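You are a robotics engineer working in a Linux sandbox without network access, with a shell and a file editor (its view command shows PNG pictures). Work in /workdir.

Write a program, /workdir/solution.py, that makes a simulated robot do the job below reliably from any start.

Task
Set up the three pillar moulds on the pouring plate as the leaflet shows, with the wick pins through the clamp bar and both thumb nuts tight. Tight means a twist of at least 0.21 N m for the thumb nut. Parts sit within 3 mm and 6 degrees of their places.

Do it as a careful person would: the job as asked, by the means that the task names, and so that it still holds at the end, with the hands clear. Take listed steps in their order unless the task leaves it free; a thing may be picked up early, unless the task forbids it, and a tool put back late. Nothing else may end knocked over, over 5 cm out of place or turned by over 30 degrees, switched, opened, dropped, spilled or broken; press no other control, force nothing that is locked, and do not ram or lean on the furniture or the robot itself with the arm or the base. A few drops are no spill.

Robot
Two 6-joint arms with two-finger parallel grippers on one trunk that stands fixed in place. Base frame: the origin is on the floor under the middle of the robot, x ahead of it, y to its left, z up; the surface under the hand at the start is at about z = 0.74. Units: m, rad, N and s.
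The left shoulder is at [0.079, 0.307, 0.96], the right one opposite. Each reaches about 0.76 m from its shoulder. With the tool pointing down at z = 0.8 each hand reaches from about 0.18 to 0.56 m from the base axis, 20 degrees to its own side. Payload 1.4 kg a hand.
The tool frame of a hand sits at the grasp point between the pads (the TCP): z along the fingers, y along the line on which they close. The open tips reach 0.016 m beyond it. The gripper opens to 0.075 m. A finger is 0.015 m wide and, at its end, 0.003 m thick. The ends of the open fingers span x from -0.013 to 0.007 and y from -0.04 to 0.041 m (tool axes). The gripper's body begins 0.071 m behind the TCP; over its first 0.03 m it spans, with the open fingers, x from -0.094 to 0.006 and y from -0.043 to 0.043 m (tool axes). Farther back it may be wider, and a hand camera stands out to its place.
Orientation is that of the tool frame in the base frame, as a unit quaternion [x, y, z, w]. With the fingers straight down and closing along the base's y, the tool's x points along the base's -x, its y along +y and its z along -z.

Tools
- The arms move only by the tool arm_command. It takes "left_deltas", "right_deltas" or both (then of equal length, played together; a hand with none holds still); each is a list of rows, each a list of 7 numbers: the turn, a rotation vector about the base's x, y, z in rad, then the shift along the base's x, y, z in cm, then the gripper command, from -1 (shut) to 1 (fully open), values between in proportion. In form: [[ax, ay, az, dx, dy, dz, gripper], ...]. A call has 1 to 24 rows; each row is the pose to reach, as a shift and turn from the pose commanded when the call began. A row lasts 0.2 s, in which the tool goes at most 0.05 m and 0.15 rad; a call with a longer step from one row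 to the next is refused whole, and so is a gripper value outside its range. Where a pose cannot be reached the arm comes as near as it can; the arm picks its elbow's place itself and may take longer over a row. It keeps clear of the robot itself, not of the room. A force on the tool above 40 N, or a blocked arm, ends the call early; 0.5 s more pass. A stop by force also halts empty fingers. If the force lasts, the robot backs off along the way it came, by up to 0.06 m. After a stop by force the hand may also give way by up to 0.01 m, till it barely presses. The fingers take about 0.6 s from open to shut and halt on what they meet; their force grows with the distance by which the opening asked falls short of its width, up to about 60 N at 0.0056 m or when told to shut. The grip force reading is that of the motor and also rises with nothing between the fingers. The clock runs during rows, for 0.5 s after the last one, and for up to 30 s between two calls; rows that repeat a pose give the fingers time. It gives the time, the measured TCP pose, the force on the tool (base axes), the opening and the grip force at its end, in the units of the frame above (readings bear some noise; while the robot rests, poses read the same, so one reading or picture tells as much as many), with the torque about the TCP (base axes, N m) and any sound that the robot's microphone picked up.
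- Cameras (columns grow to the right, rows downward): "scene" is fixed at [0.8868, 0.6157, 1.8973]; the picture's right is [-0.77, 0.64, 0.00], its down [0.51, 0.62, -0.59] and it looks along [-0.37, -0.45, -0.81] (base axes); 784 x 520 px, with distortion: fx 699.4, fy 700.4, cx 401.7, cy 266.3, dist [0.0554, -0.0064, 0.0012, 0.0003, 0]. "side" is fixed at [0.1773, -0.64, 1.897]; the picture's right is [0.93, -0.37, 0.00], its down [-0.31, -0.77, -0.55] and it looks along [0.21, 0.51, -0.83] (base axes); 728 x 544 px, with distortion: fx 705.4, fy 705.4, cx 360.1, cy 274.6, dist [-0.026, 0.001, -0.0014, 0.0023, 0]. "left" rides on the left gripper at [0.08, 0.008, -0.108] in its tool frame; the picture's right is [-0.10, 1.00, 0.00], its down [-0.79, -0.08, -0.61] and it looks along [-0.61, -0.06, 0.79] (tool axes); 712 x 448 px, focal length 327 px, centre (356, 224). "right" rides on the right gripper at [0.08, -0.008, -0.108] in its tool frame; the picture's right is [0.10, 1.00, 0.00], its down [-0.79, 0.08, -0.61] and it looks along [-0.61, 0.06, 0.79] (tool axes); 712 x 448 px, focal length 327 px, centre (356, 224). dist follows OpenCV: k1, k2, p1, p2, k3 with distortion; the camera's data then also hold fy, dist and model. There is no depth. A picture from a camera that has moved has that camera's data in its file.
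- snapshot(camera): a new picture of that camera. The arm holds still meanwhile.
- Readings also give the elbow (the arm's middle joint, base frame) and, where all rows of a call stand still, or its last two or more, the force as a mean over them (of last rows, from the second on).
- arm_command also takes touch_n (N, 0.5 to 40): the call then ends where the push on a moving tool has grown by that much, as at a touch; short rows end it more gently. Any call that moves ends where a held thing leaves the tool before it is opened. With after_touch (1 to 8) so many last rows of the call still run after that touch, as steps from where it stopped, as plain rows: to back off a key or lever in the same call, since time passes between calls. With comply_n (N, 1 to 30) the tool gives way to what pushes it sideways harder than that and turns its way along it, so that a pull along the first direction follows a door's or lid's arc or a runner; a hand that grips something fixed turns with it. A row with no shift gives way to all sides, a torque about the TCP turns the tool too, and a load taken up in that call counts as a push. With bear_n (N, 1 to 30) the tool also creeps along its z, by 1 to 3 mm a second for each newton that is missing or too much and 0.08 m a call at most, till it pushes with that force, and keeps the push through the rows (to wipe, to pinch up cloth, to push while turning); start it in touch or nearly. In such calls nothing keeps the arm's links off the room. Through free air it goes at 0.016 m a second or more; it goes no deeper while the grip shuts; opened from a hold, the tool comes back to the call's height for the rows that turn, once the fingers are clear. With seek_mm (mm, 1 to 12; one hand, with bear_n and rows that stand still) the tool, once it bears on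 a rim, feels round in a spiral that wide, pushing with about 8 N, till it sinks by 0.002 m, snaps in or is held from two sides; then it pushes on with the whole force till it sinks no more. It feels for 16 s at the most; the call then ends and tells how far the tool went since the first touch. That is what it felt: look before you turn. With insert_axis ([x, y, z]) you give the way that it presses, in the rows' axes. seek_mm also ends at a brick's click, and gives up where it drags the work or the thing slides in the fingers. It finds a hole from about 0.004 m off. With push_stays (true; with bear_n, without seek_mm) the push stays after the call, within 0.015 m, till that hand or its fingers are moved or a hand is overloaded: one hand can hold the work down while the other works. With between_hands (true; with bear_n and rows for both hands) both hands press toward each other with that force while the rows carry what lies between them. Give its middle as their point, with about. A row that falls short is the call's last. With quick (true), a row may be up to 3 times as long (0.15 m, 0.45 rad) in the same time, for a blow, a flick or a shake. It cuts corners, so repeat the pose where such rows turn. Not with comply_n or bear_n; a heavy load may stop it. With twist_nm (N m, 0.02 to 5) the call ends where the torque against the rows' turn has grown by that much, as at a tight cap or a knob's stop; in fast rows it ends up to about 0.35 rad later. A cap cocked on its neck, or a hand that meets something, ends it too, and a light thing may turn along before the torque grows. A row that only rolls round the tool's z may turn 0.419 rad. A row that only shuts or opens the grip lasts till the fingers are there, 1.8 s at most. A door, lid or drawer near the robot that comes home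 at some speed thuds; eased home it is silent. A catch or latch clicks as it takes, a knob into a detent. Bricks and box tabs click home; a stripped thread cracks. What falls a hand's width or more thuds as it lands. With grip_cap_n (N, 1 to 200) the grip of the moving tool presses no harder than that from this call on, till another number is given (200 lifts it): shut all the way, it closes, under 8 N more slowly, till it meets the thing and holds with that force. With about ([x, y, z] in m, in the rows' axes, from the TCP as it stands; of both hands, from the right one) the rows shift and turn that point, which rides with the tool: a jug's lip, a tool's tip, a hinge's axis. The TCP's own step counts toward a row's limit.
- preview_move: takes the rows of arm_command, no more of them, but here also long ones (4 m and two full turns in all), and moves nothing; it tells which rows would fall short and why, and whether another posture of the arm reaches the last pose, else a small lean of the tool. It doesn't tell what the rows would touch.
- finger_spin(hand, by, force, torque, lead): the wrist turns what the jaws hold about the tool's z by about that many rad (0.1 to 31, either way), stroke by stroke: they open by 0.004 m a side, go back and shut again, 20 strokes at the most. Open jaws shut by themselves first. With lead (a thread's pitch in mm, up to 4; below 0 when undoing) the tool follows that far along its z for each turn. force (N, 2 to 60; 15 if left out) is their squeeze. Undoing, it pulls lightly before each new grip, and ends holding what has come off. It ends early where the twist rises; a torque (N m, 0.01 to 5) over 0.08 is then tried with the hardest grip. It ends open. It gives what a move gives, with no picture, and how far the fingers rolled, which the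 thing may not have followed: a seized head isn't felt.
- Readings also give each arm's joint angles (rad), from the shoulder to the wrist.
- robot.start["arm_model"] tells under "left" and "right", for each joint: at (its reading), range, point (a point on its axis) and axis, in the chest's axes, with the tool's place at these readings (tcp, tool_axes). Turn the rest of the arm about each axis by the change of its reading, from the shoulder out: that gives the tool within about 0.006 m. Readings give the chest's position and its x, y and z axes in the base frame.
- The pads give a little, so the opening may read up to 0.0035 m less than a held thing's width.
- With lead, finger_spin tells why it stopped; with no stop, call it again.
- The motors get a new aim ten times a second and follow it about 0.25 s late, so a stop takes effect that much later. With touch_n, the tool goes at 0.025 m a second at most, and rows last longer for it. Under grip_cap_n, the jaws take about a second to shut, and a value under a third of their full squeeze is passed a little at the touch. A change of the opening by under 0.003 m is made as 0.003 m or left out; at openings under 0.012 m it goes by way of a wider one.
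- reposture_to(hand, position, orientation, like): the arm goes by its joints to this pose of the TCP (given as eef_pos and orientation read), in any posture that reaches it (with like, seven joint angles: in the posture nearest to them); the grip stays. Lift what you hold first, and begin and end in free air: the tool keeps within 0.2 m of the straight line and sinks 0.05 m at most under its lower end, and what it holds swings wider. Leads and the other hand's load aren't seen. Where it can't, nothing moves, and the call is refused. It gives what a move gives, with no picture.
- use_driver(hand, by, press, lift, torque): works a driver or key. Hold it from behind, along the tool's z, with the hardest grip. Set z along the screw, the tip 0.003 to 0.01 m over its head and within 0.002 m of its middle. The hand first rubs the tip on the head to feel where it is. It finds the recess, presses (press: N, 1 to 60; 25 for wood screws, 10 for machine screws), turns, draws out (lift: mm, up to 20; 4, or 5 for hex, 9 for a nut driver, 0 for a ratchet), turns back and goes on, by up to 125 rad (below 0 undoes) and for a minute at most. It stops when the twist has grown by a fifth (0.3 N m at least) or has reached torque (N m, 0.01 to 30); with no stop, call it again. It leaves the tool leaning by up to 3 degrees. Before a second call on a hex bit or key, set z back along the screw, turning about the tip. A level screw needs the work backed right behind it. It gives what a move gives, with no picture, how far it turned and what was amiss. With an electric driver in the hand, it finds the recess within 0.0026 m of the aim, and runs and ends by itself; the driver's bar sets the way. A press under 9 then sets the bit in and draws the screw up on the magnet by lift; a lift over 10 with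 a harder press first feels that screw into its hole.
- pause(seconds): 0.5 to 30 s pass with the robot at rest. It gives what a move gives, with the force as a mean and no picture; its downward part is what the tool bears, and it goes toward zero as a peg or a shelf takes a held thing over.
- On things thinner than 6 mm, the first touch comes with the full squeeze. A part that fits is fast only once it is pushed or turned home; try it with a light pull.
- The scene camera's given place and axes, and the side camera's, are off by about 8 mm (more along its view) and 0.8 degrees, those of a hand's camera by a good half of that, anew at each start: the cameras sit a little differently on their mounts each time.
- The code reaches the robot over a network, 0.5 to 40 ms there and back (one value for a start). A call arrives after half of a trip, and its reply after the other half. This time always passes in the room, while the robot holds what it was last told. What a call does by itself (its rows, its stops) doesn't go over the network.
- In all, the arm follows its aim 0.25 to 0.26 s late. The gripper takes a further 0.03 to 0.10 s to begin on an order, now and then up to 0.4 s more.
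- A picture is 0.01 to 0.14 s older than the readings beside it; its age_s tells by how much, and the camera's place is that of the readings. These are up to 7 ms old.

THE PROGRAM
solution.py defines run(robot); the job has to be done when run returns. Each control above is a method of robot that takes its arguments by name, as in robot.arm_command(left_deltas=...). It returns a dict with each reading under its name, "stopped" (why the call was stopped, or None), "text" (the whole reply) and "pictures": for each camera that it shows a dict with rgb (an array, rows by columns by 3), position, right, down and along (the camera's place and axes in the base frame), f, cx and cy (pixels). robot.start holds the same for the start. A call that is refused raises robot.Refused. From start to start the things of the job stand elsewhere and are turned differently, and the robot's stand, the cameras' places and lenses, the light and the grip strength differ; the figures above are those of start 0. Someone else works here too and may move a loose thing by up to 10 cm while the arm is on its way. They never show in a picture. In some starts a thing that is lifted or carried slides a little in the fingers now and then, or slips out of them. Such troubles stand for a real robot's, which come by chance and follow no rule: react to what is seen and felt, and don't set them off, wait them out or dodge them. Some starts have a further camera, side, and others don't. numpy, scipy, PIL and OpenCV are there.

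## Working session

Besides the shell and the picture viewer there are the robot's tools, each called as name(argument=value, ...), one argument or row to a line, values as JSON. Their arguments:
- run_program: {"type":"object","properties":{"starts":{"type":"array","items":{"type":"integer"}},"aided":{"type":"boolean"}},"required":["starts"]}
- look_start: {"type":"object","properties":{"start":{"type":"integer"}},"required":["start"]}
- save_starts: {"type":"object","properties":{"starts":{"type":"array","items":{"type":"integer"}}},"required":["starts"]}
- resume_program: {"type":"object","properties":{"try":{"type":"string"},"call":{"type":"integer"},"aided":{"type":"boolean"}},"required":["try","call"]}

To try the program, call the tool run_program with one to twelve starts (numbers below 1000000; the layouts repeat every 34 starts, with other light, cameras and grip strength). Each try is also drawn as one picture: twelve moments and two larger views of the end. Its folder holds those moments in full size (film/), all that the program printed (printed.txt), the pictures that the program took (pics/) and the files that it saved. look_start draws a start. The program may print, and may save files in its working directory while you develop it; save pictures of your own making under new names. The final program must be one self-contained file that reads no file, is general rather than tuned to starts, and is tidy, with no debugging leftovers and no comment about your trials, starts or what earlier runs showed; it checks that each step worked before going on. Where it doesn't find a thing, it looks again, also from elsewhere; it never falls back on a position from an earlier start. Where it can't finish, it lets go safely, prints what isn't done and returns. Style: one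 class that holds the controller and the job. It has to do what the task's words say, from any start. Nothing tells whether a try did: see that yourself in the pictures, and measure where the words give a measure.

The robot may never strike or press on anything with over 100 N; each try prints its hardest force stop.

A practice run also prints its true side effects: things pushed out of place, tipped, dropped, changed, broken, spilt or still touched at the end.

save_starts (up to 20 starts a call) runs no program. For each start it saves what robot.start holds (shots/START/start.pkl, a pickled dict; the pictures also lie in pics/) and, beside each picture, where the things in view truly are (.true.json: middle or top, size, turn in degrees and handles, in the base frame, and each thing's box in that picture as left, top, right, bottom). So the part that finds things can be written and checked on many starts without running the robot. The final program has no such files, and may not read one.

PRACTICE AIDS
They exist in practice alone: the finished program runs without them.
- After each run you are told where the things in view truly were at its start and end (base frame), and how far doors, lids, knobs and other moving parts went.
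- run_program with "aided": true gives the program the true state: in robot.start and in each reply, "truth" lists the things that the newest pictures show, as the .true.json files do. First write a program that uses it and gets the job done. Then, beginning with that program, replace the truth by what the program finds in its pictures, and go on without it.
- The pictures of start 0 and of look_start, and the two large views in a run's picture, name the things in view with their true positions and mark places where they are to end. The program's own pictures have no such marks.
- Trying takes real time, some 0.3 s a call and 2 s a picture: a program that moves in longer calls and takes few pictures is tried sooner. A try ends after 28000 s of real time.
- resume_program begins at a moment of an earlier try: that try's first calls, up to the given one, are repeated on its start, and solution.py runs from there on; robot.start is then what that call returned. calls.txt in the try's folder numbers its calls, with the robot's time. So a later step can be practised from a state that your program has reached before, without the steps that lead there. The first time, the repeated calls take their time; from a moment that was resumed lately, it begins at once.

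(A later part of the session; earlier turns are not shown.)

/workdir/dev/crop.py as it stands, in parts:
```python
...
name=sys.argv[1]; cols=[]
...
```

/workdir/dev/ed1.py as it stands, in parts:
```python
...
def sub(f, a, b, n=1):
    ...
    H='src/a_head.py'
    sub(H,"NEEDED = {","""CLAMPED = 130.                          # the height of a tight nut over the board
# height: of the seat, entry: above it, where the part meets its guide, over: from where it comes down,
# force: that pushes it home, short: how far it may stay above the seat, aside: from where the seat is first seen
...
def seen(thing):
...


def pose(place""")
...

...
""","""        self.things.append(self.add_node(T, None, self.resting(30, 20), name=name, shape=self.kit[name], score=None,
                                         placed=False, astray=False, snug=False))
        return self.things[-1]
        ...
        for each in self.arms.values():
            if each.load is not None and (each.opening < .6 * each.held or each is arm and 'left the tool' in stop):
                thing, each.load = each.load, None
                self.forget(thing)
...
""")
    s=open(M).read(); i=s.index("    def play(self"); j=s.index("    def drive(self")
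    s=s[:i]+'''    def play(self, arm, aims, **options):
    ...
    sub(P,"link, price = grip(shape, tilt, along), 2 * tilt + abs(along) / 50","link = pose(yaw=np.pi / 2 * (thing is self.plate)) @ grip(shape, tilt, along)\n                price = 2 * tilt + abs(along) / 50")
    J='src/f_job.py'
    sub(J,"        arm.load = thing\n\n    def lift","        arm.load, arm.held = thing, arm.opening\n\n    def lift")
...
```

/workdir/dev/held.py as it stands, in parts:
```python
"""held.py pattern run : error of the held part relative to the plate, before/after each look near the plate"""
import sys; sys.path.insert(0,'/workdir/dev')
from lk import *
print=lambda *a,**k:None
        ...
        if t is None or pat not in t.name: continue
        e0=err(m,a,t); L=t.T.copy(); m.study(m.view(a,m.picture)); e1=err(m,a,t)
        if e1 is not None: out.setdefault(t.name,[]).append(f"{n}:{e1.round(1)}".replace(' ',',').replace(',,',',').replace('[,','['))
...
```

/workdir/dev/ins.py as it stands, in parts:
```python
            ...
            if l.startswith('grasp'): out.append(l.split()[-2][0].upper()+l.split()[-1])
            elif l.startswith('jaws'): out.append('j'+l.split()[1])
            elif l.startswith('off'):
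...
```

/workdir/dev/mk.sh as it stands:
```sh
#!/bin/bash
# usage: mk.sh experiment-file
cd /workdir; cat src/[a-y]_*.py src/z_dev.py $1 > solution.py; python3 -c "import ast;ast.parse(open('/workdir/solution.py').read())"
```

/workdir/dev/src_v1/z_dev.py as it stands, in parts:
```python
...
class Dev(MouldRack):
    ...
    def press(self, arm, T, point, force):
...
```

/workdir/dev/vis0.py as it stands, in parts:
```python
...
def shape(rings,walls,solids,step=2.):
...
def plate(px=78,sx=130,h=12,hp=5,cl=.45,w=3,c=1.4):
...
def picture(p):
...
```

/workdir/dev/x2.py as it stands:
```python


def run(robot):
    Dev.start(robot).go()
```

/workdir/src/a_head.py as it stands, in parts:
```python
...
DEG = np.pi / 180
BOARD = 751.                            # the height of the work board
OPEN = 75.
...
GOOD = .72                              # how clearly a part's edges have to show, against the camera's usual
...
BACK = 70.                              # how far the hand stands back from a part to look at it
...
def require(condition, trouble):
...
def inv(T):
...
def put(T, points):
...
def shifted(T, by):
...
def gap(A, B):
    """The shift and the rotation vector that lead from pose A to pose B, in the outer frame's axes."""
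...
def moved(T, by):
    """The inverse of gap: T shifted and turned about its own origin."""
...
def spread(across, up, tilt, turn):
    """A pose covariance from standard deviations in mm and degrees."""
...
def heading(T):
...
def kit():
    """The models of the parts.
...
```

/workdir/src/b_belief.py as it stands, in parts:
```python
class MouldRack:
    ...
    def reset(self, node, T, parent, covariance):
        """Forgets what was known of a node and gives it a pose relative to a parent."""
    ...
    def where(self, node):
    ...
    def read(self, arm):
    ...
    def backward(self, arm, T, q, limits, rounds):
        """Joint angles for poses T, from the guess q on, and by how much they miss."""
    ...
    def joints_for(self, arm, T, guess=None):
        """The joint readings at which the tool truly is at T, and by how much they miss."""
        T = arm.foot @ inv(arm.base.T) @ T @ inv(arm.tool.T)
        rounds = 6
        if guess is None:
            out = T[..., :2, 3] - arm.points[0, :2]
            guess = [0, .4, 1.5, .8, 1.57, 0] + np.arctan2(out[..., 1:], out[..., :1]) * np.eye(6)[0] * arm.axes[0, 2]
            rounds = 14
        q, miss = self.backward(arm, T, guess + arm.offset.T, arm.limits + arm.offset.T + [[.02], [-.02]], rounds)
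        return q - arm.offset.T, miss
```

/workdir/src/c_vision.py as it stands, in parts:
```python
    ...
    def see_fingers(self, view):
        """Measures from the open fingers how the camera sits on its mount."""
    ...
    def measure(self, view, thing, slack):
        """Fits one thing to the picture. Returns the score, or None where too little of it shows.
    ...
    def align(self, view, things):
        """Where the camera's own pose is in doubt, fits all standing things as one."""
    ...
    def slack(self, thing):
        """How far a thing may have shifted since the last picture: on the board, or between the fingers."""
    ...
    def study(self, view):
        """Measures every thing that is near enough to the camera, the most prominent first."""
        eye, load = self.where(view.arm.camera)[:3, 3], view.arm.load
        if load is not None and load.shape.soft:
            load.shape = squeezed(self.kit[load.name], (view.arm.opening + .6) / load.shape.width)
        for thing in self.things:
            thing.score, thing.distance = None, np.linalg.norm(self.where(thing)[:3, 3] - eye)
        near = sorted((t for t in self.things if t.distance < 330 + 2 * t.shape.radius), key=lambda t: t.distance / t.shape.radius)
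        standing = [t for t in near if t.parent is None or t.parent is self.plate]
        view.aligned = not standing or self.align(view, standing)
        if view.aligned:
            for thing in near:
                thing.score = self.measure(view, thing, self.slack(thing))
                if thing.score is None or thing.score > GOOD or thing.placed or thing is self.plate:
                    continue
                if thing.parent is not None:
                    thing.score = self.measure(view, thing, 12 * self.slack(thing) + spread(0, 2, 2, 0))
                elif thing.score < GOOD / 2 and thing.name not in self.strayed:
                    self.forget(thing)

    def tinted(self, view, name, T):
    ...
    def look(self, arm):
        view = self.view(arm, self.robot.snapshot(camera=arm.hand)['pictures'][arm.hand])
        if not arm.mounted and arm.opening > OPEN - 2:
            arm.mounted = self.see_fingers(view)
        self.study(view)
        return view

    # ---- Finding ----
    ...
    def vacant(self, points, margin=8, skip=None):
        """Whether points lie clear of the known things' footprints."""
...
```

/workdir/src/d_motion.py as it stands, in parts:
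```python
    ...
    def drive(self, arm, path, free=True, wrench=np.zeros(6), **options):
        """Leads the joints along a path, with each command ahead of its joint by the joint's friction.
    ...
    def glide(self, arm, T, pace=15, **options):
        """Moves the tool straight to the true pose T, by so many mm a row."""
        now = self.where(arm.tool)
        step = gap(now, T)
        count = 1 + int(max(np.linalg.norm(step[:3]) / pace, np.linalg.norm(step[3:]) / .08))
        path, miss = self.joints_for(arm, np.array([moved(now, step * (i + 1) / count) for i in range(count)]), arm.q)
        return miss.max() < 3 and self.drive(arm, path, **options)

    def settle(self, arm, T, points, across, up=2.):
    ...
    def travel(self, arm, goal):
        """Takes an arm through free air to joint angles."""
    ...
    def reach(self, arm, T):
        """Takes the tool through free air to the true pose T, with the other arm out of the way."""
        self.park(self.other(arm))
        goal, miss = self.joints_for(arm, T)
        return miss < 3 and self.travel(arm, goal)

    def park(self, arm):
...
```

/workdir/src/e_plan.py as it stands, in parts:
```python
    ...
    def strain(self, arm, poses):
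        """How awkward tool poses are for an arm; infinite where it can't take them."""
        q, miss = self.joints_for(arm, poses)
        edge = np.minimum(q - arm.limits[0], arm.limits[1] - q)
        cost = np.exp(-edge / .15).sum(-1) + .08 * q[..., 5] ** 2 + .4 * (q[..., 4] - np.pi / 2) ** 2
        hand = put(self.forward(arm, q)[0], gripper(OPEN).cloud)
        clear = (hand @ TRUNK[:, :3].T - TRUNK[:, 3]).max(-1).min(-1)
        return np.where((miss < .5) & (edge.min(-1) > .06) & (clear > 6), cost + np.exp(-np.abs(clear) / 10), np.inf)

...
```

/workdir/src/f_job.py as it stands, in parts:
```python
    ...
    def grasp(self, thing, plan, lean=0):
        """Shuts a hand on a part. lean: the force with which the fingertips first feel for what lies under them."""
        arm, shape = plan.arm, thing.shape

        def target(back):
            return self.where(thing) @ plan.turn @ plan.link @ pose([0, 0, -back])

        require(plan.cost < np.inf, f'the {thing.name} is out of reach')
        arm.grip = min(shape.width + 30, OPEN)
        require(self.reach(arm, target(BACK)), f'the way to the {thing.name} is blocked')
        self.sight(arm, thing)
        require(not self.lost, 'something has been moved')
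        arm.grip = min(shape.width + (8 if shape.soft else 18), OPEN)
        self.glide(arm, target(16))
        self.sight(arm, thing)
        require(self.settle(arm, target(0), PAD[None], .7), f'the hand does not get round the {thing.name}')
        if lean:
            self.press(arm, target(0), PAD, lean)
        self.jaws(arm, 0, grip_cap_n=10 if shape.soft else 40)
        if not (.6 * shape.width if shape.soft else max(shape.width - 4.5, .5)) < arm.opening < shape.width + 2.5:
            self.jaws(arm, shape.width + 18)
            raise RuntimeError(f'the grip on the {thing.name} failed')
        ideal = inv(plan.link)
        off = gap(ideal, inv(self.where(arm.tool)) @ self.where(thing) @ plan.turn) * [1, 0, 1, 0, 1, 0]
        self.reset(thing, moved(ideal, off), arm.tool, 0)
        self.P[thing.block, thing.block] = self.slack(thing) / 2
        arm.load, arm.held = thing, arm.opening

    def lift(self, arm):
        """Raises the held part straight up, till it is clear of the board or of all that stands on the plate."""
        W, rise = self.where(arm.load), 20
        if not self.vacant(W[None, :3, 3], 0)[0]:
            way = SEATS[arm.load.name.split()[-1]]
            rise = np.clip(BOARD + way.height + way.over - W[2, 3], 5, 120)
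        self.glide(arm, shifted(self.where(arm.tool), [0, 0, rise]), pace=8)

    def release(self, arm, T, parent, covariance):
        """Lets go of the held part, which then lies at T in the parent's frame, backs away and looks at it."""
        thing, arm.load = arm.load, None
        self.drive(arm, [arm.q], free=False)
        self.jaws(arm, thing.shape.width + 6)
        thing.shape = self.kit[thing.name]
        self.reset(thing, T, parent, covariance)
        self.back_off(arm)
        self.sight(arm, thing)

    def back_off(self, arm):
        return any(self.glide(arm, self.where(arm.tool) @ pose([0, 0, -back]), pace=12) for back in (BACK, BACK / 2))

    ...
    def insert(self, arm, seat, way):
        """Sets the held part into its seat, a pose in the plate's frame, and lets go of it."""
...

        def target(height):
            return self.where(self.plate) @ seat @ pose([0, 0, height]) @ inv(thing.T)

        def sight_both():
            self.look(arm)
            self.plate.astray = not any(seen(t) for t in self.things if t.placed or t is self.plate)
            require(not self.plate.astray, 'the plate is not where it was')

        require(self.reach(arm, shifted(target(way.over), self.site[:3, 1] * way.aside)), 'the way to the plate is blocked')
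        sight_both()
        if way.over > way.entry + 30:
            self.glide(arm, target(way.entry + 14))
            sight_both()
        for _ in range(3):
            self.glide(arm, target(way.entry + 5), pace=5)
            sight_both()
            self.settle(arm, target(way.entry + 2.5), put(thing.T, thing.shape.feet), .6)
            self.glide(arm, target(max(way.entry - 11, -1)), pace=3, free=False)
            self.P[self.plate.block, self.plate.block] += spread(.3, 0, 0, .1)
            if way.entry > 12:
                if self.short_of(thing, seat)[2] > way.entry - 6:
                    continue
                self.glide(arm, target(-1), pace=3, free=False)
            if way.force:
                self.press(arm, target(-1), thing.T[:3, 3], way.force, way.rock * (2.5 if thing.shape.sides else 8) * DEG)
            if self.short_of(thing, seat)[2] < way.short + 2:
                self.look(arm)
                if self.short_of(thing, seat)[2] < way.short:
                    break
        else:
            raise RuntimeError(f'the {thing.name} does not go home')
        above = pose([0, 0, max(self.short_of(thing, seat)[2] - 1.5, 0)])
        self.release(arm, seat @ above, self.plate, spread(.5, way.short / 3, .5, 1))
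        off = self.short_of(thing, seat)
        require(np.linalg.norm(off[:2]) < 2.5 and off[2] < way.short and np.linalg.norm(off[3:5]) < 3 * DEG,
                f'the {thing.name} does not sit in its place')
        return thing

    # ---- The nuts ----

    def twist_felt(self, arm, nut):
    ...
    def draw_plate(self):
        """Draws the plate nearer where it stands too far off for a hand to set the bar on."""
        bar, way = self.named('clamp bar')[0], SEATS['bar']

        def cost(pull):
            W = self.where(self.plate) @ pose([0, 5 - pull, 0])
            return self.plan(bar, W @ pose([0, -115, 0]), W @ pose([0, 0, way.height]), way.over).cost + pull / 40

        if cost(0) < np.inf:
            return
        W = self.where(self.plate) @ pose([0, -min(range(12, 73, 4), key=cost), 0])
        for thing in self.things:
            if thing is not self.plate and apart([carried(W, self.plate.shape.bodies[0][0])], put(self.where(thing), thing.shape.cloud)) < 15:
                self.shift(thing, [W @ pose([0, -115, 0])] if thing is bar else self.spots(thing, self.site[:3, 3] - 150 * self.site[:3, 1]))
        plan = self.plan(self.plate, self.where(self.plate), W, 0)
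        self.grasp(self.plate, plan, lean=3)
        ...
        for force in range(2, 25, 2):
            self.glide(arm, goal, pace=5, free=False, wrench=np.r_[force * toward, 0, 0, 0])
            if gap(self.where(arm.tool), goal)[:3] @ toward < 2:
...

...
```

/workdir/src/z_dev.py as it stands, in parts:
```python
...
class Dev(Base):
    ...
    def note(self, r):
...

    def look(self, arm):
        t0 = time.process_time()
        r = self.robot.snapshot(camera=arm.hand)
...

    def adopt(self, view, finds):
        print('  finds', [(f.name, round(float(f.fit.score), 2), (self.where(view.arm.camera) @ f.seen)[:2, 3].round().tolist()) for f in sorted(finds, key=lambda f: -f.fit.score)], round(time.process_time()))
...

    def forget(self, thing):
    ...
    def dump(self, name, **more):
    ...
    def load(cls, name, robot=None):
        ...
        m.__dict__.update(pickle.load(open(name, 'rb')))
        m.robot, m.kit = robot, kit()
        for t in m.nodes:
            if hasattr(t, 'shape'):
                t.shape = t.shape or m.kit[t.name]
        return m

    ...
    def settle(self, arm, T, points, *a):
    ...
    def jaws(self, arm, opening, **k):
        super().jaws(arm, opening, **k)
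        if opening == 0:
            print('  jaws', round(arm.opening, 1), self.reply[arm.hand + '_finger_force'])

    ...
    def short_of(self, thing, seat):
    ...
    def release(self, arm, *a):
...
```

```bash
cd /workdir; python3 dev/ins.py 'tube' 033 | cut -c1-200; python3 dev/ins.py 'bar' 033 | cut -c1-420;  python3 dev/ins.py 'collar|thumb' 033 | cut -c1-200
```

```text
0 hex L40 j45.5 !!te is not where it was !!te is not where it was !!te is not where it was !!te is not where it was !!te is not where it was !!te is not where it was | T 0[-209.7 -56.3 42.]
3 hex L0 j45.5 (0.8 z-5.0 t0.4 F6.6) (0.5 z-4.2 t0.3 F6.6) | T 0[-78. -1. 66.] (0.3 z-0.9 t0.3)
3 rou L10 j49.0 (1.3 z-2.0 t0.4 F10.5) (0.2 z-0.6 t0.2 F10.5) | T 0[1. -1. 66.] (0.1 z-0.5 t0.2)
3 squ L0 j41.6 (0.8 z-2.1 t0.5 F10.0) (1.9 z-2.3 t0.7 F10.0) | T 0[79.1 0.1 66.] (0.9 z-0.0 t0.3)
5 hex L10 j45.6 (0.7 z-5.2 t0.4 F8.9) (0.1 z-3.0 t0.3 F8.9) | T 0[-79. 0.5 66.] (0.3 z-1.1 t0.2)
5 rou L40 j49.2 (1.0 z-3.6 t0.4 F7.2) (1.2 z-0.8 t0.5 F7.2) | T 0[-1. -1. 66.] (0.4 z-0.6 t0.2)
5 squ L30 j41.5 (1.3 z-2.8 t0.3 F9.1) (0.4 z-0.9 t0.4 F9.1) | T 0[78. 0.3 66.] (0.1 z0.2 t0.4)
6 hex L30 j45.4 (2.1 z-4.5 t0.4 F10.0) (0.6 z-2.5 t0.3 F10.0) | T 0[-78. 1.1 66.] (2.4 z-0.3 t0.9)
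6 rou L40 j49.2 (3.8 z-3.8 t0.7 F8.2) (2.1 z-2.4 t0.5 F8.2) | T 0[0. -1. 66.] (0.3 z-0.3 t0.1)
6 squ L30 j41.4 (3.8 z-4.8 t0.7 F9.2) (0.8 z-2.2 t0.6 F9.2) | T 0[78. -1.7 66.] (0.7 z0.3 t0.2)
9 hex L20 j45.5 (0.2 z-3.7 t0.3 F8.0) (0.3 z-3.3 t0.2 F8.0) | T 0[-78.1 -0.7 66.] (0.6 z-0.2 t0.4)
9 rou R40 j49.1 (2.4 z-2.2 t0.4 F9.2) (0.5 z-0.9 t0.1 F9.2) | T 0[-0. -1. 66.] (0.4 z-0.1 t0.2)
9 squ L30 j41.6 (3.6 z-2.0 t0.5 F9.3) (3.4 z-0.2 t1.2 F9.3) | T 0[78. -0.7 66.] (0.4 z0.2 t0.4)
14 hex L40 j45.5 !!te is not where it was !!te is not where it was !!te is not where it was !!te is not where it was !!te is not where it was !!te is not where it was | T 0[-212.1 -105.9 42.]
16 hex L10 j45.5 (1.0 z-4.0 t0.4 F8.7) (0.2 z-2.9 t0.3 F8.7) | T 0[-78. 0.7 66.] (0.5 z-1.1 t0.3)
16 rou L30 j49.3 (2.2 z-2.8 t0.4 F6.0) (0.5 z-1.1 t0.8 F6.0) | T 0[-1. 0. 66.] (0.5 z-0.6 t0.0)
16 squ L20 j41.6 (1.2 z-1.1 t0.1 F10.2) (0.2 z-0.5 t0.2 F10.2) | T 0[77. -0.6 66.] (0.4 z0.3 t0.3)
23 hex L10 j45.6 (1.8 z-4.4 t0.2 F7.7) (2.0 z-3.9 t0.3 F7.7) | T 0[-78.1 0.5 66.] (0.8 z0.4 t0.7)
23 rou L30 j49.1 (1.7 z-3.1 t0.1 F7.6) (0.1 z-2.4 t0.1 F7.6) | T 0[0. -1. 66.] (0.5 z-0.8 t0.1)
23 squ L20 j41.7 (1.2 z-1.9 t0.2 F8.4) (0.4 z-0.6 t0.3 F8.4) | T 0[79.1 -1. 66.] (0.4 z0.3 t0.2)
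27 hex L20 j45.5 (1.4 z-4.4 t0.3 F7.6) (0.7 z-4.1 t0.4 F7.6) | T 0[-79. 0.6 66.] (0.4 z-0.6 t0.4)
27 rou R30 j49.4 (2.5 z-3.6 t0.4 F8.6) (0.7 z-1.6 t0.2 F8.6) | T 0[1. 0. 66.] (0.4 z-0.7 t0.3)
27 squ R30 j41.6 (2.1 z-2.2 t0.2 F8.8) (1.5 z-1.7 t0.2 F8.8) | T 0[77. -1. 66.] (0.9 z-0.2 t1.0)
28 hex L20 j45.6 (1.0 z-3.2 t0.7 F7.0) (0.7 z-3.5 t0.8 F7.0) | T 0[-78. 2. 66.] (0.3 z-0.0 t0.4)
28 rou R40 j49.3 (4.2 z-4.6 t0.9 F7.0) (1.0 z-3.8 t0.3 F7.0) | T 0[-0. -1. 66.] (0.6 z-0.1 t0.2)
28 squ R30 j41.5 (3.0 z-2.7 t0.6 F9.4) (1.3 z-1.4 t0.5 F9.4) | T 0[78. -0.6 66.] (0.1 z-0.1 t0.2)
33 hex L0 j45.4 (3.8 z-3.5 t0.8 F9.6) (2.4 z-2.9 t0.6 F9.6) | T 0[-77. -1. 66.] (0.4 z-0.4 t0.8)
33 rou L20 j49.0 (1.8 z-2.4 t0.1 F7.3) (0.8 z-0.9 t0.2 F7.3) | T 0[-1. -1. 67.] (0.7 z-0.6 t0.4)
33 squ L10 j41.4 (1.3 z-2.8 t0.4 F6.7) (1.7 z-3.1 t0.4 F6.7) | T 0[78. 0.1 66.] (0.3 z-0.9 t0.6)
3 cla L0 j21.3 (0.2 z24.2 t0.1 F-1.1) (1.6 z-1.7 t0.3 F6.0) (0.4 z-1.3 t0.2 F6.0) | T 0[0. -1. 115.] (0.4 z0.0 t0.1)
5 cla L0 j21.5 (1.2 z21.2 t0.2 F-0.4) (1.3 z-0.8 t0.2 F5.9) (1.2 z-0.5 t0.1 F5.9) | T 0[-1. -0. 115.] (0.9 z0.9 t0.8)
6 cla L30 j21.5 (0.4 z22.4 t0.3 F-0.1) (1.0 z-0.7 t0.1 F7.0) (0.1 z0.0 t0.2 F7.0) | T 0[1. 0. 115.] (0.5 z0.5 t0.5)
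9 cla L10 j21.4 (0.9 z24.6 t0.2 F-0.4) (0.9 z-0.6 t0.2 F5.5) (0.5 z-0.1 t0.0 F5.5) | T 0[1. -0. 115.] (0.2 z0.5 t0.3)
16 cla L0 j21.3 (0.4 z22.6 t0.2 F0.0) (0.4 z0.2 t0.2 F8.0) (0.2 z-0.5 t0.1 F8.0) | T 0[0. 0. 115.] (0.5 z0.3 t0.9)
23 cla L0 j21.4 (0.4 z26.1 t0.3 F1.0) (1.8 z12.4 t0.9 F12.1) (1.3 z24.3 t0.3 F0.2) (0.4 z-1.2 t0.1 F6.7) (0.4 z-0.7 t0.2 F6.7) | T 0[1. 0. 115.] (0.1 z0.1 t0.4)
27 cla L10 !!ar is not where it was L10 j21.6 (1.3 z25.1 t0.1 F0.6) (0.3 z0.0 t0.2 F6.4) (0.3 z0.1 t0.2 F6.4) | T 0[-0. 0. 115.] (0.3 z0.4 t0.3)
28 cla L20 j21.4 (1.2 z24.0 t0.2 F-1.0) (0.5 z13.4 t1.1 F11.6) (1.3 z24.1 t0.2 F1.5) (1.0 z13.4 t1.3 F11.9) (2.6 z21.8 t0.5 F-1.4) (0.5 z13.3 t1.2 F13.6) !!p bar does not go home !!e left arm was stopped !!e left arm was stopped !!e left arm was stopped | T 8[3.1 13. 108.] !!ar is not where it was !!mp bar is out of reach
33 cla L0 j21.6 (1.0 z32.6 t0.0 F6.9) (0.9 z32.6 t0.3 F7.7) (0.5 z32.7 t0.4 F7.4) !!p bar does not go home (0.5 z32.9 t0.1 F6.5) (0.3 z32.4 t0.2 F8.4) (1.0 z32.2 t0.1 F4.9) !!p bar does not go home (0.6 z25.6 t0.1 F1.6) (0.3 z12.9 t1.0 F11.8) (0.6 z24.7 t0.3 F1.7) (0.7 z-2.6 t0.3 F6.8) (0.2 z-1.1 t0.2 F6.8) | T 0[-1. -1. 115.] (0.2 z0.5 t0.6)
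3 col L0 j21.0 (0.7 z13.9 t0.4 F0.2) (0.9 z-2.1 t0.1 F4.0) (0.5 z-1.2 t0.1 F4.0) | T 0[-130. -1.9 125.] (0.3 z0.3 t0.1)
3 col L0 j20.6 (0.8 z10.0 t0.1 F-0.4) (0.5 z-0.7 t0.1 F2.8) (0.3 z-0.2 t0.3 F2.8) | T 0[130.1 -0.2 125.] (0.1 z-0.0 t0.1)
3 thu L10 j28.7 (1.2 z0.5 t0.3 F7.7) (1.1 z1.5 t0.3 F7.7) | T 0[-130.1 -0.6 145.] (0.6 z2.2 t0.3)
3 thu L20 j29.0 (0.7 z-0.2 t0.0 F6.3) (1.0 z1.1 t0.1 F6.3) | T 0[130.1 -0.4 145.] (0.2 z1.9 t0.1)
5 col L30 j20.6 (1.0 z9.7 t0.1 F-0.2) (0.4 z0.5 t0.1 F1.9) (0.6 z1.0 t0.2 F1.9) | T 0[-131. 0.3 125.] (0.4 z1.0 t0.2)
5 col L20 j20.3 (0.1 z13.6 t0.1 F-0.1) (0.6 z0.2 t0.1 F0.5) (0.8 z0.8 t0.4 F0.5) | T 0[130. 1.5 125.] (0.5 z0.7 t0.3)
5 thu L40 j29.0 (0.8 z0.4 t0.2 F7.8) (1.8 z2.1 t0.3 F7.8) | T 0[-130. 0.2 145.] (0.5 z2.5 t0.3)
5 thu R30 j29.3 (0.8 z1.0 t0.1 F5.3) (0.2 z2.2 t0.1 F5.3) | T 0[130. 0.8 145.] (0.1 z2.2 t0.1)
6 col L30 j20.7 (0.3 z10.6 t0.1 F0.3) (1.1 z-0.1 t0.1 F0.6) (0.6 z0.7 t0.1 F0.6) | T 0[-130.1 3.5 125.] (0.5 z0.7 t0.2)
6 col L30 j20.7 (0.5 z7.3 t0.3 F0.4) (0.2 z-0.0 t0.1 F2.8) (0.1 z0.4 t0.3 F2.8) | T 0[131. -1.4 125.] (0.1 z0.7 t0.3)
6 thu L40 j28.9 (1.2 z-0.4 t0.3 F6.9) (1.0 z1.9 t0.1 F6.9) | T 0[-130. 2.8 145.] (0.4 z2.7 t0.2)
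6 thu R40 j29.1 (1.0 z0.3 t0.0 F7.3) (0.4 z2.1 t0.2 F7.3) | T 0[130. -2.3 145.] (0.1 z2.0 t0.1)
9 col L30 j20.9 (0.5 z10.1 t0.2 F0.3) (0.5 z0.2 t0.0 F1.4) (0.2 z0.2 t0.2 F1.4) | T 0[-129.1 0. 125.] (0.2 z0.4 t0.2)
9 col R20 j20.9 (0.8 z19.6 t0.4 F4.6) (0.4 z11.3 t0.1 F0.1) (1.7 z1.2 t0.3 F1.0) (0.5 z1.0 t0.3 F1.0) | T 0[129.1 0. 125.] (0.3 z0.7 t0.2)
9 thu L40 j28.4 (0.3 z0.8 t0.1 F7.1) (1.4 z2.3 t0.1 F7.1) | T 0[-130.1 0.2 145.] (0.3 z2.8 t0.1)
9 thu R20 j28.4 (0.6 z1.0 t0.1 F6.4) (0.4 z2.1 t0.3 F6.4) | T 0[130.1 -0.4 145.] (0.1 z2.3 t0.2)
16 col L20 j20.3 (1.0 z9.3 t0.3 F1.2) (0.9 z0.4 t0.1 F2.7) (0.7 z0.9 t0.3 F2.7) | T 0[-131. 1.7 125.] (0.2 z0.7 t0.2)
16 col L20 j20.3 (0.4 z7.4 t0.4 F-0.6) (0.1 z0.0 t0.1 F3.0) (0.5 z0.6 t0.2 F3.0) | T 0[129.1 -0.4 125.] (0.2 z0.6 t0.2)
16 thu L30 j28.3 (0.8 z0.7 t0.3 F7.1) (1.7 z1.6 t0.2 F7.1) | T 0[-130.1 0.5 145.] (0.4 z2.3 t0.1)
16 thu L40 j29.0 (1.1 z0.2 t0.3 F5.1) (1.9 z1.7 t0.3 F5.1) | T 0[129. -1.3 145.] (0.3 z2.2 t0.1)
23 col L20 j21.1 (0.9 z12.5 t0.1 F1.1) (0.3 z-0.4 t0.1 F1.7) (0.4 z0.3 t0.1 F1.7) | T 0[-130.1 0.3 125.] (0.4 z0.3 t0.0)
23 col L10 j21.1 (0.3 z10.6 t0.4 F0.4) (0.7 z1.4 t0.2 F0.1) (0.2 z1.3 t0.3 F0.1) | T 0[130.1 0. 125.] (0.3 z0.9 t0.3)
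23 thu L30 j28.6 (0.7 z0.5 t0.2 F7.3) (1.1 z1.9 t0.2 F7.3) | T 0[-130.1 0.1 145.] (0.4 z2.5 t0.2)
23 thu L40 j28.6 (0.8 z-0.2 t0.2 F8.5) (0.9 z1.7 t0.2 F8.5) | T 0[130.1 -1.1 145.] (0.1 z2.1 t0.1)
27 col L40 j20.8 (0.2 z10.5 t0.1 F0.5) (1.1 z0.1 t0.1 F1.9) (1.4 z-0.0 t0.1 F1.9) | T 0[-130. 2.4 125.] (0.2 z0.6 t0.3)
27 col R10 j21.1 (0.4 z10.5 t0.1 F1.2) (0.5 z-0.7 t0.1 F1.3) (0.5 z-0.3 t0.3 F1.3) | T 0[129. -2.2 125.] (0.5 z0.5 t0.1)
27 thu L50 j28.9 (1.0 z0.2 t0.3 F6.1) (0.7 z2.4 t0.1 F6.1) | T 0[-130. 2.2 145.] (0.3 z2.6 t0.1)
27 thu R20 j29.1 !!ped out of the fingers R20 j28.6 !!ped out of the fingers R20 j28.9 (1.1 z0.6 t0.2 F7.1) (1.1 z1.6 t0.2 F7.1) | T 0[130. -2. 145.] (0.4 z2.3 t0.1)
33 col L10 j20.2 (0.9 z10.1 t0.2 F0.0) (0.4 z0.4 t0.1 F1.5) (0.4 z0.8 t0.2 F1.5) | T 0[-131. -0.7 125.] (0.5 z0.7 t0.1)
33 col L10 j20.4 (0.5 z10.2 t0.3 F0.1) (0.2 z1.8 t0.1 F0.1) (0.5 z2.2 t0.5 F0.1) | T 0[129.1 -0.1 126.] (0.7 z0.3 t0.1)
33 thu L20 j28.8 (1.2 z0.3 t0.4 F8.3) (1.9 z1.5 t0.4 F8.3) | T 0[-130.1 -0.1 145.] (0.7 z2.2 t0.4)
33 thu L30 j28.3 (1.3 z-0.0 t0.1 F5.8) (0.9 z0.9 t0.2 F5.8) | T 0[130. 1.3 145.] (0.6 z1.7 t0.1)
```

```bash
cd /workdir; cp -r src dev/src_v2; cat > dev/e2.py <<'E'
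import sys; sys.path.insert(0,'/workdir/dev')
from ed1 import sub
H,B,V,M,P,J=['src/'+n+'.py' for n in 'a_head b_belief c_vision d_motion e_plan f_job'.split()]
# physical limits
sub(B,'''        """The joint readings at which the tool truly is at T, and by how much they miss."""
        T = arm.foot @ inv(arm.base.T) @ T @ inv(arm.tool.T)
        rounds = 6
''','''        """The joint readings at which the tool truly is at T, and the joints' leeway there, which is 0 out of reach.

        The limits hold both for the readings and for the joints' true angles.
        """
        rounds = 6
''')
sub(B,'''        q, miss = self.backward(arm, T, guess + arm.offset.T, arm.limits + arm.offset.T + [[.02], [-.02]], rounds)
        return q - arm.offset.T, miss
''','''        q, miss = self.backward(arm, arm.foot @ inv(arm.base.T) @ T @ inv(arm.tool.T), guess + arm.offset.T, arm.limits + arm.offset.T, rounds)
        true, short = self.backward(arm, T, q, arm.limits, 5)
        both = np.stack([q - arm.offset.T, true])
        return both[0], np.minimum(both - arm.limits[0], arm.limits[1] - both).min(0) * (np.maximum(miss, short) < 1)[..., None]
''')
sub(M,'''        path, miss = self.joints_for(arm, np.array([moved(now, step * (i + 1) / count) for i in range(count)]), arm.q)
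        return miss.max() < 3 and self.drive(arm, path, **options)
''','''        path, leeway = self.joints_for(arm, np.array([moved(now, step * (i + 1) / count) for i in range(count)]), arm.q)
        return leeway[-1].min() > .01 and self.drive(arm, path, **options)
''')
sub(M,'''        goal, miss = self.joints_for(arm, T)
        return miss < 3 and self.travel(arm, goal)
''','''        goal, leeway = self.joints_for(arm, T)
        return leeway.min() > .01 and self.travel(arm, goal)
''')
sub(P,'''        q, miss = self.joints_for(arm, poses)
        edge = np.minimum(q - arm.limits[0], arm.limits[1] - q)
        cost = np.exp(-edge / .15)''','''        q, leeway = self.joints_for(arm, poses)
        cost = np.exp(-leeway / .15)''')
sub(P,"(miss < .5) & (edge.min(-1) > .06) & (clear > 6)","(leeway.min(-1) > .06) & (clear > 6)")
sub(J,"for back in (BACK, BACK / 2))","for back in (BACK, 50, 30, 15))")
# distrust of pictures
sub(V,'''        view.aligned = not standing or self.align(view, standing)
        if view.aligned:
            for thing in near:
                thing.score = self.measure(view, thing, self.slack(thing))
                if thing.score is None or thing.score > GOOD or thing.placed or thing is self.plate:
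                    continue
                if thing.parent is not None:
                    thing.score = self.measure(view, thing, 12 * self.slack(thing) + spread(0, 2, 2, 0))
                elif thing.score < GOOD / 2 and thing.name not in self.strayed:
                    self.forget(thing)
''','''        if standing and not self.align(view, standing):
            return False
        for thing in near:
            thing.score = self.measure(view, thing, self.slack(thing))
        scores = [t.score for t in standing if t.score is not None]
        if len(scores) > 1 and np.percentile(scores, 70) < GOOD * .9:
            return False
        for thing in near:
            if thing.score is None or thing.score > GOOD or thing.placed or thing is self.plate:
                continue
            if thing.parent is not None:
                thing.score = self.measure(view, thing, 12 * self.slack(thing) + spread(0, 2, 2, 0))
            elif thing.score < GOOD / 2 and thing.name not in self.strayed:
                self.forget(thing)
        return True
''')
sub(V,'''        """Measures every thing that is near enough to the camera, the most prominent first."""''',
'''        """Measures every thing near the camera, the most prominent first. Returns whether the picture fits as a whole."""''')
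sub(V,'''        view = self.view(arm, self.robot.snapshot(camera=arm.hand)['pictures'][arm.hand])
        if not arm.mounted and arm.opening > OPEN - 2:
            arm.mounted = self.see_fingers(view)
        self.study(view)
        return view
''','''        """Takes and studies a picture; where it fits badly, another one, with less trust in the hand's and the plate's pose."""
        for again in (True, False):
            view = self.view(arm, self.picture(arm))
            if not arm.mounted and arm.opening > OPEN - 2:
                arm.mounted = self.see_fingers(view)
            view.aligned = self.study(view)
            if view.aligned or not again:
                return view
            self.P[arm.tool.block, arm.tool.block] += spread(6, 6, 1.5, 1.5)
            if self.plate is not None and self.plate.parent is None:
                self.P[self.plate.block, self.plate.block] += spread(4, 0, 0, 2)
            self.play(arm, [arm.aim])
''')
sub(V,'''    def look(self, arm):
''','''    def picture(self, arm):
        return self.robot.snapshot(camera=arm.hand)['pictures'][arm.hand]

    def look(self, arm):
''')
# slips
sub(M,'''            if each.load is not None and (each.opening < .6 * each.held or each is arm and 'left the tool' in stop):
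''','''            if each.load is not None and (each.opening < .6 * each.held or each is arm and 'left the tool' in stop and not self.holds(arm)):
''')
sub(M,'''    def play(self''','''    def holds(self, arm):
        self.study(self.view(arm, self.picture(arm)))
        return seen(arm.load)

    def play(self''')
# seats
s=open(H).read(); i=s.index("# height: of the seat"); j=s.index("NEEDED = {")
s=s[:i]+'''# height: of the seat, catches: the heights above it where the part meets a guide, over: from where it comes down,
# force: that pushes it home, rock: whether it is rocked meanwhile, short and lean: by how many mm and degrees it may
# stay off the seat, aside: from where the seat is first seen
SEATS = {name: Record(**dict(zip(('height', 'catches', 'over', 'force', 'rock', 'short', 'lean', 'aside'), numbers))) for name, numbers in dict(
    seal=(12, [5], 22, 4, 1, 1.6, 1.8, 0), pin=(24, [8], 25, 5, 0, 2, 1.8, 0), tube=(24, [8], 118, 10, 1, 2, 2, 0),
    bar=(109, [33.5, 23], 48, 7, 0, 2, 2, -45), collar=(121, [21.5], 38, 0, 0, 3, 4, 0), nut=(135, [7.5], 25, 6, 0, 5.8, 4, 0)).items()}
'''+s[j:]
open(H,'w').write(s)
sub(B,"placed=False, astray=False, snug=False","placed=False, astray=False, snug=False, tries=0")
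sub(J,'''        self.jaws(arm, 0, grip_cap_n=10 if shape.soft else 40)
        if not (.6 * shape.width if shape.soft else max(shape.width - 4.5, .5)) < arm.opening < shape.width + 2.5:
''','''        if shape.soft:      # squeezed by little, so that it keeps its shape
            self.jaws(arm, shape.width + 1.5)
            self.jaws(arm, shape.width - 2, grip_cap_n=200)
        else:
            self.jaws(arm, 0, grip_cap_n=200 if shape.sides == 2 else 40)
        if not max(shape.width - 4.5, .5) < arm.opening < shape.width + 2.5 or self.reply[arm.hand + '_finger_force'] < .5:
''')
sub(J,'''        """Raises the held part straight up, till it is clear of the board or of all that stands on the plate."""
        W, rise = self.where(arm.load), 20
        if not self.vacant(W[None, :3, 3], 0)[0]:
            way = SEATS[arm.load.name.split()[-1]]
            rise = np.clip(BOARD + way.height + way.over - W[2, 3], 5, 120)
        self.glide(arm, shifted(self.where(arm.tool), [0, 0, rise]), pace=8)
''','''        """Raises the held part clear of the board or of all that stands on the plate, and lets go where it is stuck."""
        thing, rise = arm.load, 20
        W = self.where(thing)
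        if not self.vacant(W[None, :3, 3], 0)[0]:
            way = SEATS[thing.name.split()[-1]]
            rise = np.clip(BOARD + way.height + way.over - W[2, 3], 5, 120)
        for height in sorted({min(rise, 20), rise}):
            goal = pose(W[:3, 3] + [0, 0, height], yaw=heading(W))
            if self.glide(arm, goal @ inv(thing.T), pace=8, free=False) and gap(self.where(thing), goal)[2] > 13:
                self.release(arm, inv(self.where(self.plate)) @ self.where(thing), self.plate, spread(2, 3, 2, 2))
                raise RuntimeError(f'the {thing.name} is stuck')
''')
sub(J,'''        thing, arm.load = arm.load, None
        self.drive(arm, [arm.q], free=False)
        self.jaws(arm, thing.shape.width + 6)
        thing.shape = self.kit[thing.name]
        self.reset(thing, T, parent, covariance)
        self.back_off(arm)
''','''        self.drive(arm, [arm.q], free=False)
        thing, arm.load = arm.load, None
        thing.shape = self.kit[thing.name]
        self.reset(thing, T, parent, covariance)
        self.jaws(arm, thing.shape.width + 6)
        self.back_off(arm)
''')
s=open(J).read(); i=s.index("        def target(height):"); j=s.index("    # ---- The nuts")
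s=s[:i]+'''        def target(height):
            """The tool's pose with the part at a height over its seat; after each miss a little to another side."""
            side = min(thing.tries, 1) * np.array([np.cos(2.4 * thing.tries), np.sin(2.4 * thing.tries)])
            return self.where(self.plate) @ seat @ pose([*side, height]) @ inv(thing.T)

        def sight_rack():
            aligned = self.look(arm).aligned
            rack = [t for t in self.things if (t.placed or t is self.plate) and t.score is not None]
            self.plate.astray = not aligned or bool(rack) and not any(map(seen, rack))
            require(not self.plate.astray, 'the plate is not where it was')

        def goes_home():
            for catch in way.catches:
                self.glide(arm, target(max(catch - 11, -1)), pace=3, free=False)
                self.P[self.plate.block, self.plate.block] += spread(.3, 0, 0, .1)
                if catch > 12 and self.short_of(thing, seat)[2] > catch - 5.5:
                    return False
            if catch > 12:
                self.glide(arm, target(-1), pace=3, free=False)
            if way.force:
                self.press(arm, target(-1), thing.T[:3, 3], way.force, way.rock * (2.5 if thing.shape.sides else 8) * DEG)
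            self.look(arm)
            return self.short_of(thing, seat)[2] < way.short

        entry = way.catches[0]
        require(self.reach(arm, shifted(target(way.over), self.site[:3, 1] * way.aside)), 'the way to the plate is blocked')
        sight_rack()
        if way.over > entry + 30:
            self.glide(arm, target(entry + 14))
            sight_rack()
        for _ in range(4):
            self.glide(arm, target(entry + 5), pace=5)
            sight_rack()
            self.settle(arm, target(entry + 2.5), put(thing.T, thing.shape.feet), .6)
            if goes_home():
                break
            thing.tries += 1
            self.lift(arm)
        else:
            raise RuntimeError(f'the {thing.name} does not go home')
        above = pose([0, 0, max(self.short_of(thing, seat)[2] - 1.5, 0)])
        self.release(arm, seat @ above, self.plate, spread(.7, 1.2, 1.5, 1.5))
        off = self.short_of(thing, seat)
        require(np.linalg.norm(off[:2]) < 2.5 and off[2] < way.short and np.linalg.norm(off[3:5]) < way.lean * DEG,
                f'the {thing.name} does not sit in its place')
        return thing

'''+s[j:]
open(J,'w').write(s)
Z='src/z_dev.py'
s=open(Z).read(); i=s.index("    def look(self, arm):"); j=s.index("    def adopt(")
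s=s[:i]+'''    def picture(self, arm):
        r = self.robot.snapshot(camera=arm.hand)
        self.calls += 1
        self.note(r)
        if os.path.exists('/workdir/dev/dump'):
            self.dump(f'lk_{self.calls}.pkl', hand=arm.hand, shot=r['pictures'][arm.hand], truth=self.now)
        return r['pictures'][arm.hand]

    def study(self, view):
        t0, arm = time.process_time(), view.arm
        C0 = self.where(arm.camera)
        L0 = arm.load and arm.load.T
        things = list(self.things)
        aligned = super().study(view)
        d = gap(C0, self.where(arm.camera))
        slid = '' if arm.load is None else f' slid {gap(L0, arm.load.T)[:3].round(1)} {(gap(L0, arm.load.T)[3:] / DEG).round(1)}'
        print(f"  look {self.calls} {arm.hand} t={self.reply['time_s']}{'' if aligned else ' UNALIGNED'}", d[:3].round(1), (d[3:] / DEG).round(1),
              ' '.join(f"{t.name[0]}{t.name.split()[-1][:2]}{t.score:.2f}" for t in things if t.score is not None), round(time.process_time() - t0, 1), slid)
        return aligned

'''+s[j:]
s=s.replace("        m.robot, m.kit = robot, kit()\n","        m.robot, m.kit = robot, kit()\n        if 'picture' in m.__dict__:\n            m.shot = m.__dict__.pop('picture')\n")
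s=s.replace("            if hasattr(t, 'shape'):\n                t.shape = t.shape or","            if hasattr(t, 'shape'):\n                t.tries = getattr(t, 'tries', 0)\n                t.shape = t.shape or")
s=s.replace("        if opening == 0:\n","        if k:\n")
open(Z,'w').write(s)
E
python3 dev/e2.py; sed -i 's/m\.picture/m.shot/g' dev/lk.py dev/held.py dev/free.py dev/crop.py; sed -i "s/out.append('j'+l.split()\[1\])/out.append('j'+l.split()[1]+'\/'+l.split()[2])/" dev/ins.py
sed -i "s/        if w<1:/        r[hand+'_finger_force']=5\n        if w<1:/" dev/fake.py; nproc; (for k in 0 6 10 14 28 1 5 12; do python3 dev/fake.py $k & done; wait) 2>&1 | cut -c1-260
```

```text
2
0 [514.  45.] pull 0 calls 329 t 648.5 cpu 164 hsL50 rsL20 ssL30 wpL10 wpL20 wpL30 htL40 rtR40 stR30 cbL30 ccL50 ccR20 tnR50 tnR20 ~L10/150 ~R30/120 ~L10/150 ~R30/120 ~L10/150
28 [508.  80.] pull 0 calls 335 t 668.5 cpu 170 hsL50 rsL10 ssL20 wpL10 wpL20 wpL20 htL40 rtR40 stR40 cbL30 ccL40 ccR20 tnL50 tnR20 ~L10/150 ~R30/120 ~L10/150 ~R30/120 ~L10/150
14 [563.  41.] pull 40 calls 343 t 651.7 cpu 209 ppL30 hsL50 rsL20 ssL30 wpL10 wpL20 wpL30 htL40 rtR40 stR30 cbR40 ccR50 ccR20 tnR50 tnR20 ~L20/120 ~R30/120 ~L20/120 ~R30/120 ~L20/120
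12 [410. 125.] pull 0 calls 326 t 653.4 cpu 214 hsL0 rsL0 ssL0 wpL0 wpL0 wpL0 htL0 rtL30 stL20 cbL0 ccL20 ccL20 tnL30 tnR20 ~L0/150 ~R10/150 ~L0/150 ~R10/150 ~L0/150
6 [551. 145.] pull 60 calls 346 t 660.6 cpu 217 cbL0 ppL10 hsL0 rsL0 ssL20 wpL10 wpL10 wpL30 htL10 rtL50 stL30 cbL0 ccL30 ccL30 tnL50 tnR30 ~L10/150 ~L30/120 ~L10/150 ~L30/120 ~L10/150
1 [558. 180.] pull 60 calls 333 t 638.5 cpu 221 ppL10 hsL0 rsL0 ssL20 wpL10 wpL10 wpL30 htL10 rtL40 stL30 cbL0 ccL30 ccL20 tnL40 tnR30 ~L10/150 ~L30/120 ~L10/150 ~L30/120 ~L10/150
10 [557. 148.] pull 64 calls 339 t 660.3 cpu 221 ppL20 hsL0 rsL0 ssL20 wpL10 wpL10 wpL30 htL10 rtR50 stL30 cbL0 ccL30 ccL30 tnL50 tnR30 ~L10/150 ~L30/120 ~L10/150 ~L30/120 ~L10/150
5 [560. 183.] pull 60 calls 331 t 634.9 cpu 221 ppL10 hsL0 rsL0 ssL20 wpL10 wpL10 wpL30 htL10 rtL40 stL30 cbL0 ccL30 ccL20 tnL40 tnR30 ~L10/150 ~L30/120 ~L10/150 ~L30/120 ~L10/150
```

```bash
cd /workdir; grep -n -B7 -A6 "slipped" runs/033_start27/log.txt | cut -c1-210; grep -B6 -A6 "slipped" runs/033_start14/log.txt | cut -c1-210; grep -c slid runs/033_start*/log.txt; for s in 0 3 5 6 9 12 14 16 23 27 28 33; do echo $s $(grep -o "slid .*" runs/033_start$s/log.txt | tr -d '[]' | awk '{d=sqrt($2*$2+$3*$3+$4*$4); r=sqrt($5*$5+$6*$6+$7*$7); if(d>2.2||r>2.5) printf "%.1f/%.1f ",d,r}'); done
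```

```text
247-STEP 15 thumb nut on the right stud
248- grasp thumb nut 1.2 right 20
249-  look 364 right t=588.8 [-0.8 -0.4  0.2] [ 0.2 -0.1  0. ] ppl0.95 tnu0.98 0.1 
250-  look 366 right t=590.5 [0.7 1.8 0.1] [-0.  0.  0.] tnu1.05 0.2 
251-  jaws 29.1 36.2
252-  FORGET thumb nut [ 491. -163.  860.] 1.0549755206297078
253-   ! 371 598.0 stopped in row 7 (right hand): the held thing left the tool; the commanded pose is now the measured one {} [ 489. -164.  879.] 0.0
254: TROUBLE 371 598.0 RuntimeError('the thumb nut slipped out of the fingers')
255-  look 373 right t=600.1 [-0.3 -0.5  0.2] [-0.   0.1  0.1] ppl1.00 stu1.08 rtu1.00 cco1.03 cba1.08 0.2 
256-  finds [('thumb nut', 0.63, [496.0, -205.0]), ('thumb nut', 0.63, [496.0, -205.0])] 75
257- grasp thumb nut 1.2 right 20
258-  look 375 right t=603.2 [-0.5 -0.4 -0.5] [0.1 0.  0.1] ppl0.90 cco0.91 cba1.15 tnu0.98 0.2 
259-  look 377 right t=605.0 [ 0.4 -0.1  0.2] [ 0.1  0.  -0.1] ppl0.89 tnu1.03 0.1 
260-  settle True 5 [[0.2, -0.9, -1.0]] sag [ 0.  0. -2.  3.  1.  1.] fr [2. 5. 3. 2. 3. 2.]
261-  jaws 28.6 35.7
262-  FORGET thumb nut [ 496. -207.  770.] 1.030113270361988
263-   ! 384 613.1 stopped in row 4 (right hand): the held thing left the tool; the commanded pose is now the measured one {} [ 494. -207.  789.] 0.0
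264: TROUBLE 384 613.1 RuntimeError('the thumb nut slipped out of the fingers')
265-  look 386 right t=615.8 [-0.1  0.4  0.1] [-0.2 -0.  -0.1] ppl0.99 stu1.06 rtu0.87 cco1.01 cba1.06 0.2 
266-  finds [('thumb nut', 0.61, [492.0, -207.0]), ('thumb nut', 0.61, [492.0, -207.0])] 76
267- grasp thumb nut 1.2 right 20
268-  look 388 right t=618.6 [-0.2 -0.1 -0.1] [ 0.1 -0.   0.2] ppl0.91 cco0.94 cba1.10 tnu0.97 0.2 
269-  look 390 right t=620.3 [ 0.3  0.1 -0. ] [-0.  0. -0.] ppl0.87 tnu1.04 0.1 
270-  jaws 28.9 35.9
 grasp plate 1.2 left 30
  look 30 left t=91.6 [-0.6  1.4  0.5] [-0.  -0.   0.5] ppl0.95 sse1.13 rtu1.10 0.2 
  look 32 left t=93.5 [-0.3 -0.9 -0.3] [ 0.1  0.1 -0.3] ppl0.89 rtu1.09 0.2 
  jaws 64.7 35.0
  FORGET plate [520.  43. 752.] 0.8922381753502665
   ! 36 101.3 stopped in row 10 (left hand): the held thing left the tool; the commanded pose is now the measured one {} [517.  42. 780.] 10.2
 TROUBLE 36 101.3 RuntimeError('the plate slipped out of the fingers')
  look 39 left t=106.1 UNALIGNED [ 0.9  0.4 -0.1] [-0.1 -0.   0.2]  0.4 
  look 41 left t=108.9 [-0.8 -1.8 -0.2] [-0.  -0.  -0.2] cba1.13 hse1.06 wpi1.12 rse1.03 wpi1.08 0.1 
  finds [('plate', 0.67, [553.0, 43.0]), ('plate', 0.67, [553.0, 43.0]), ('plate', 0.52, [558.0, 43.0])] 48
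CHECKPOINT stage 2 call 41 t=108.9 cpu=48 clock=23:38:27
STEP 2 hexagon seal at the hexagon pocket
 grasp hexagon seal 2.5 left 50
runs/033_start0/log.txt:31
runs/033_start12/log.txt:3
runs/033_start14/log.txt:31
runs/033_start16/log.txt:45
runs/033_start23/log.txt:48
runs/033_start27/log.txt:45
runs/033_start28/log.txt:41
runs/033_start3/log.txt:45
runs/033_start33/log.txt:54
runs/033_start5/log.txt:45
runs/033_start6/log.txt:50
runs/033_start9/log.txt:46
0 6.4/3.7 2.8/0.7 7.9/4.9
3
5 2.4/0.7 3.2/0.7 2.7/0.3 4.5/1.9
6 5.7/1.2 1.5/2.7 3.4/0.3
9 3.0/0.3
12
14
16
23
27 2.5/0.3
28 3.1/0.6 0.9/3.7 1.1/3.2 0.6/5.7 0.9/4.4 3.8/0.8
33 3.0/2.5 0.7/2.8
```

```bash
cd /workdir; python3 - <<'E'
import sys; sys.path.insert(0,'/workdir/dev')
from ed1 import sub
J='src/f_job.py'
sub(J,"wrench=np.r_[force * toward, 0, 0, 0])","wrench=np.r_[force * toward - [0, 0, 3], 0, 0, 0])")
sub(J,"grip_cap_n=200 if shape.sides == 2 else 40","grip_cap_n=200 if shape.radius > 100 else 40")
E
dev/mk.sh dev/x2.py; df -h /workdir | tail -1; du -sh runs; rm -rf runs/0[0-2]*_start*/lk_*.pkl
```

```text
/dev/vda        252G  5.0G   77G   7% /
3.2G	runs
```

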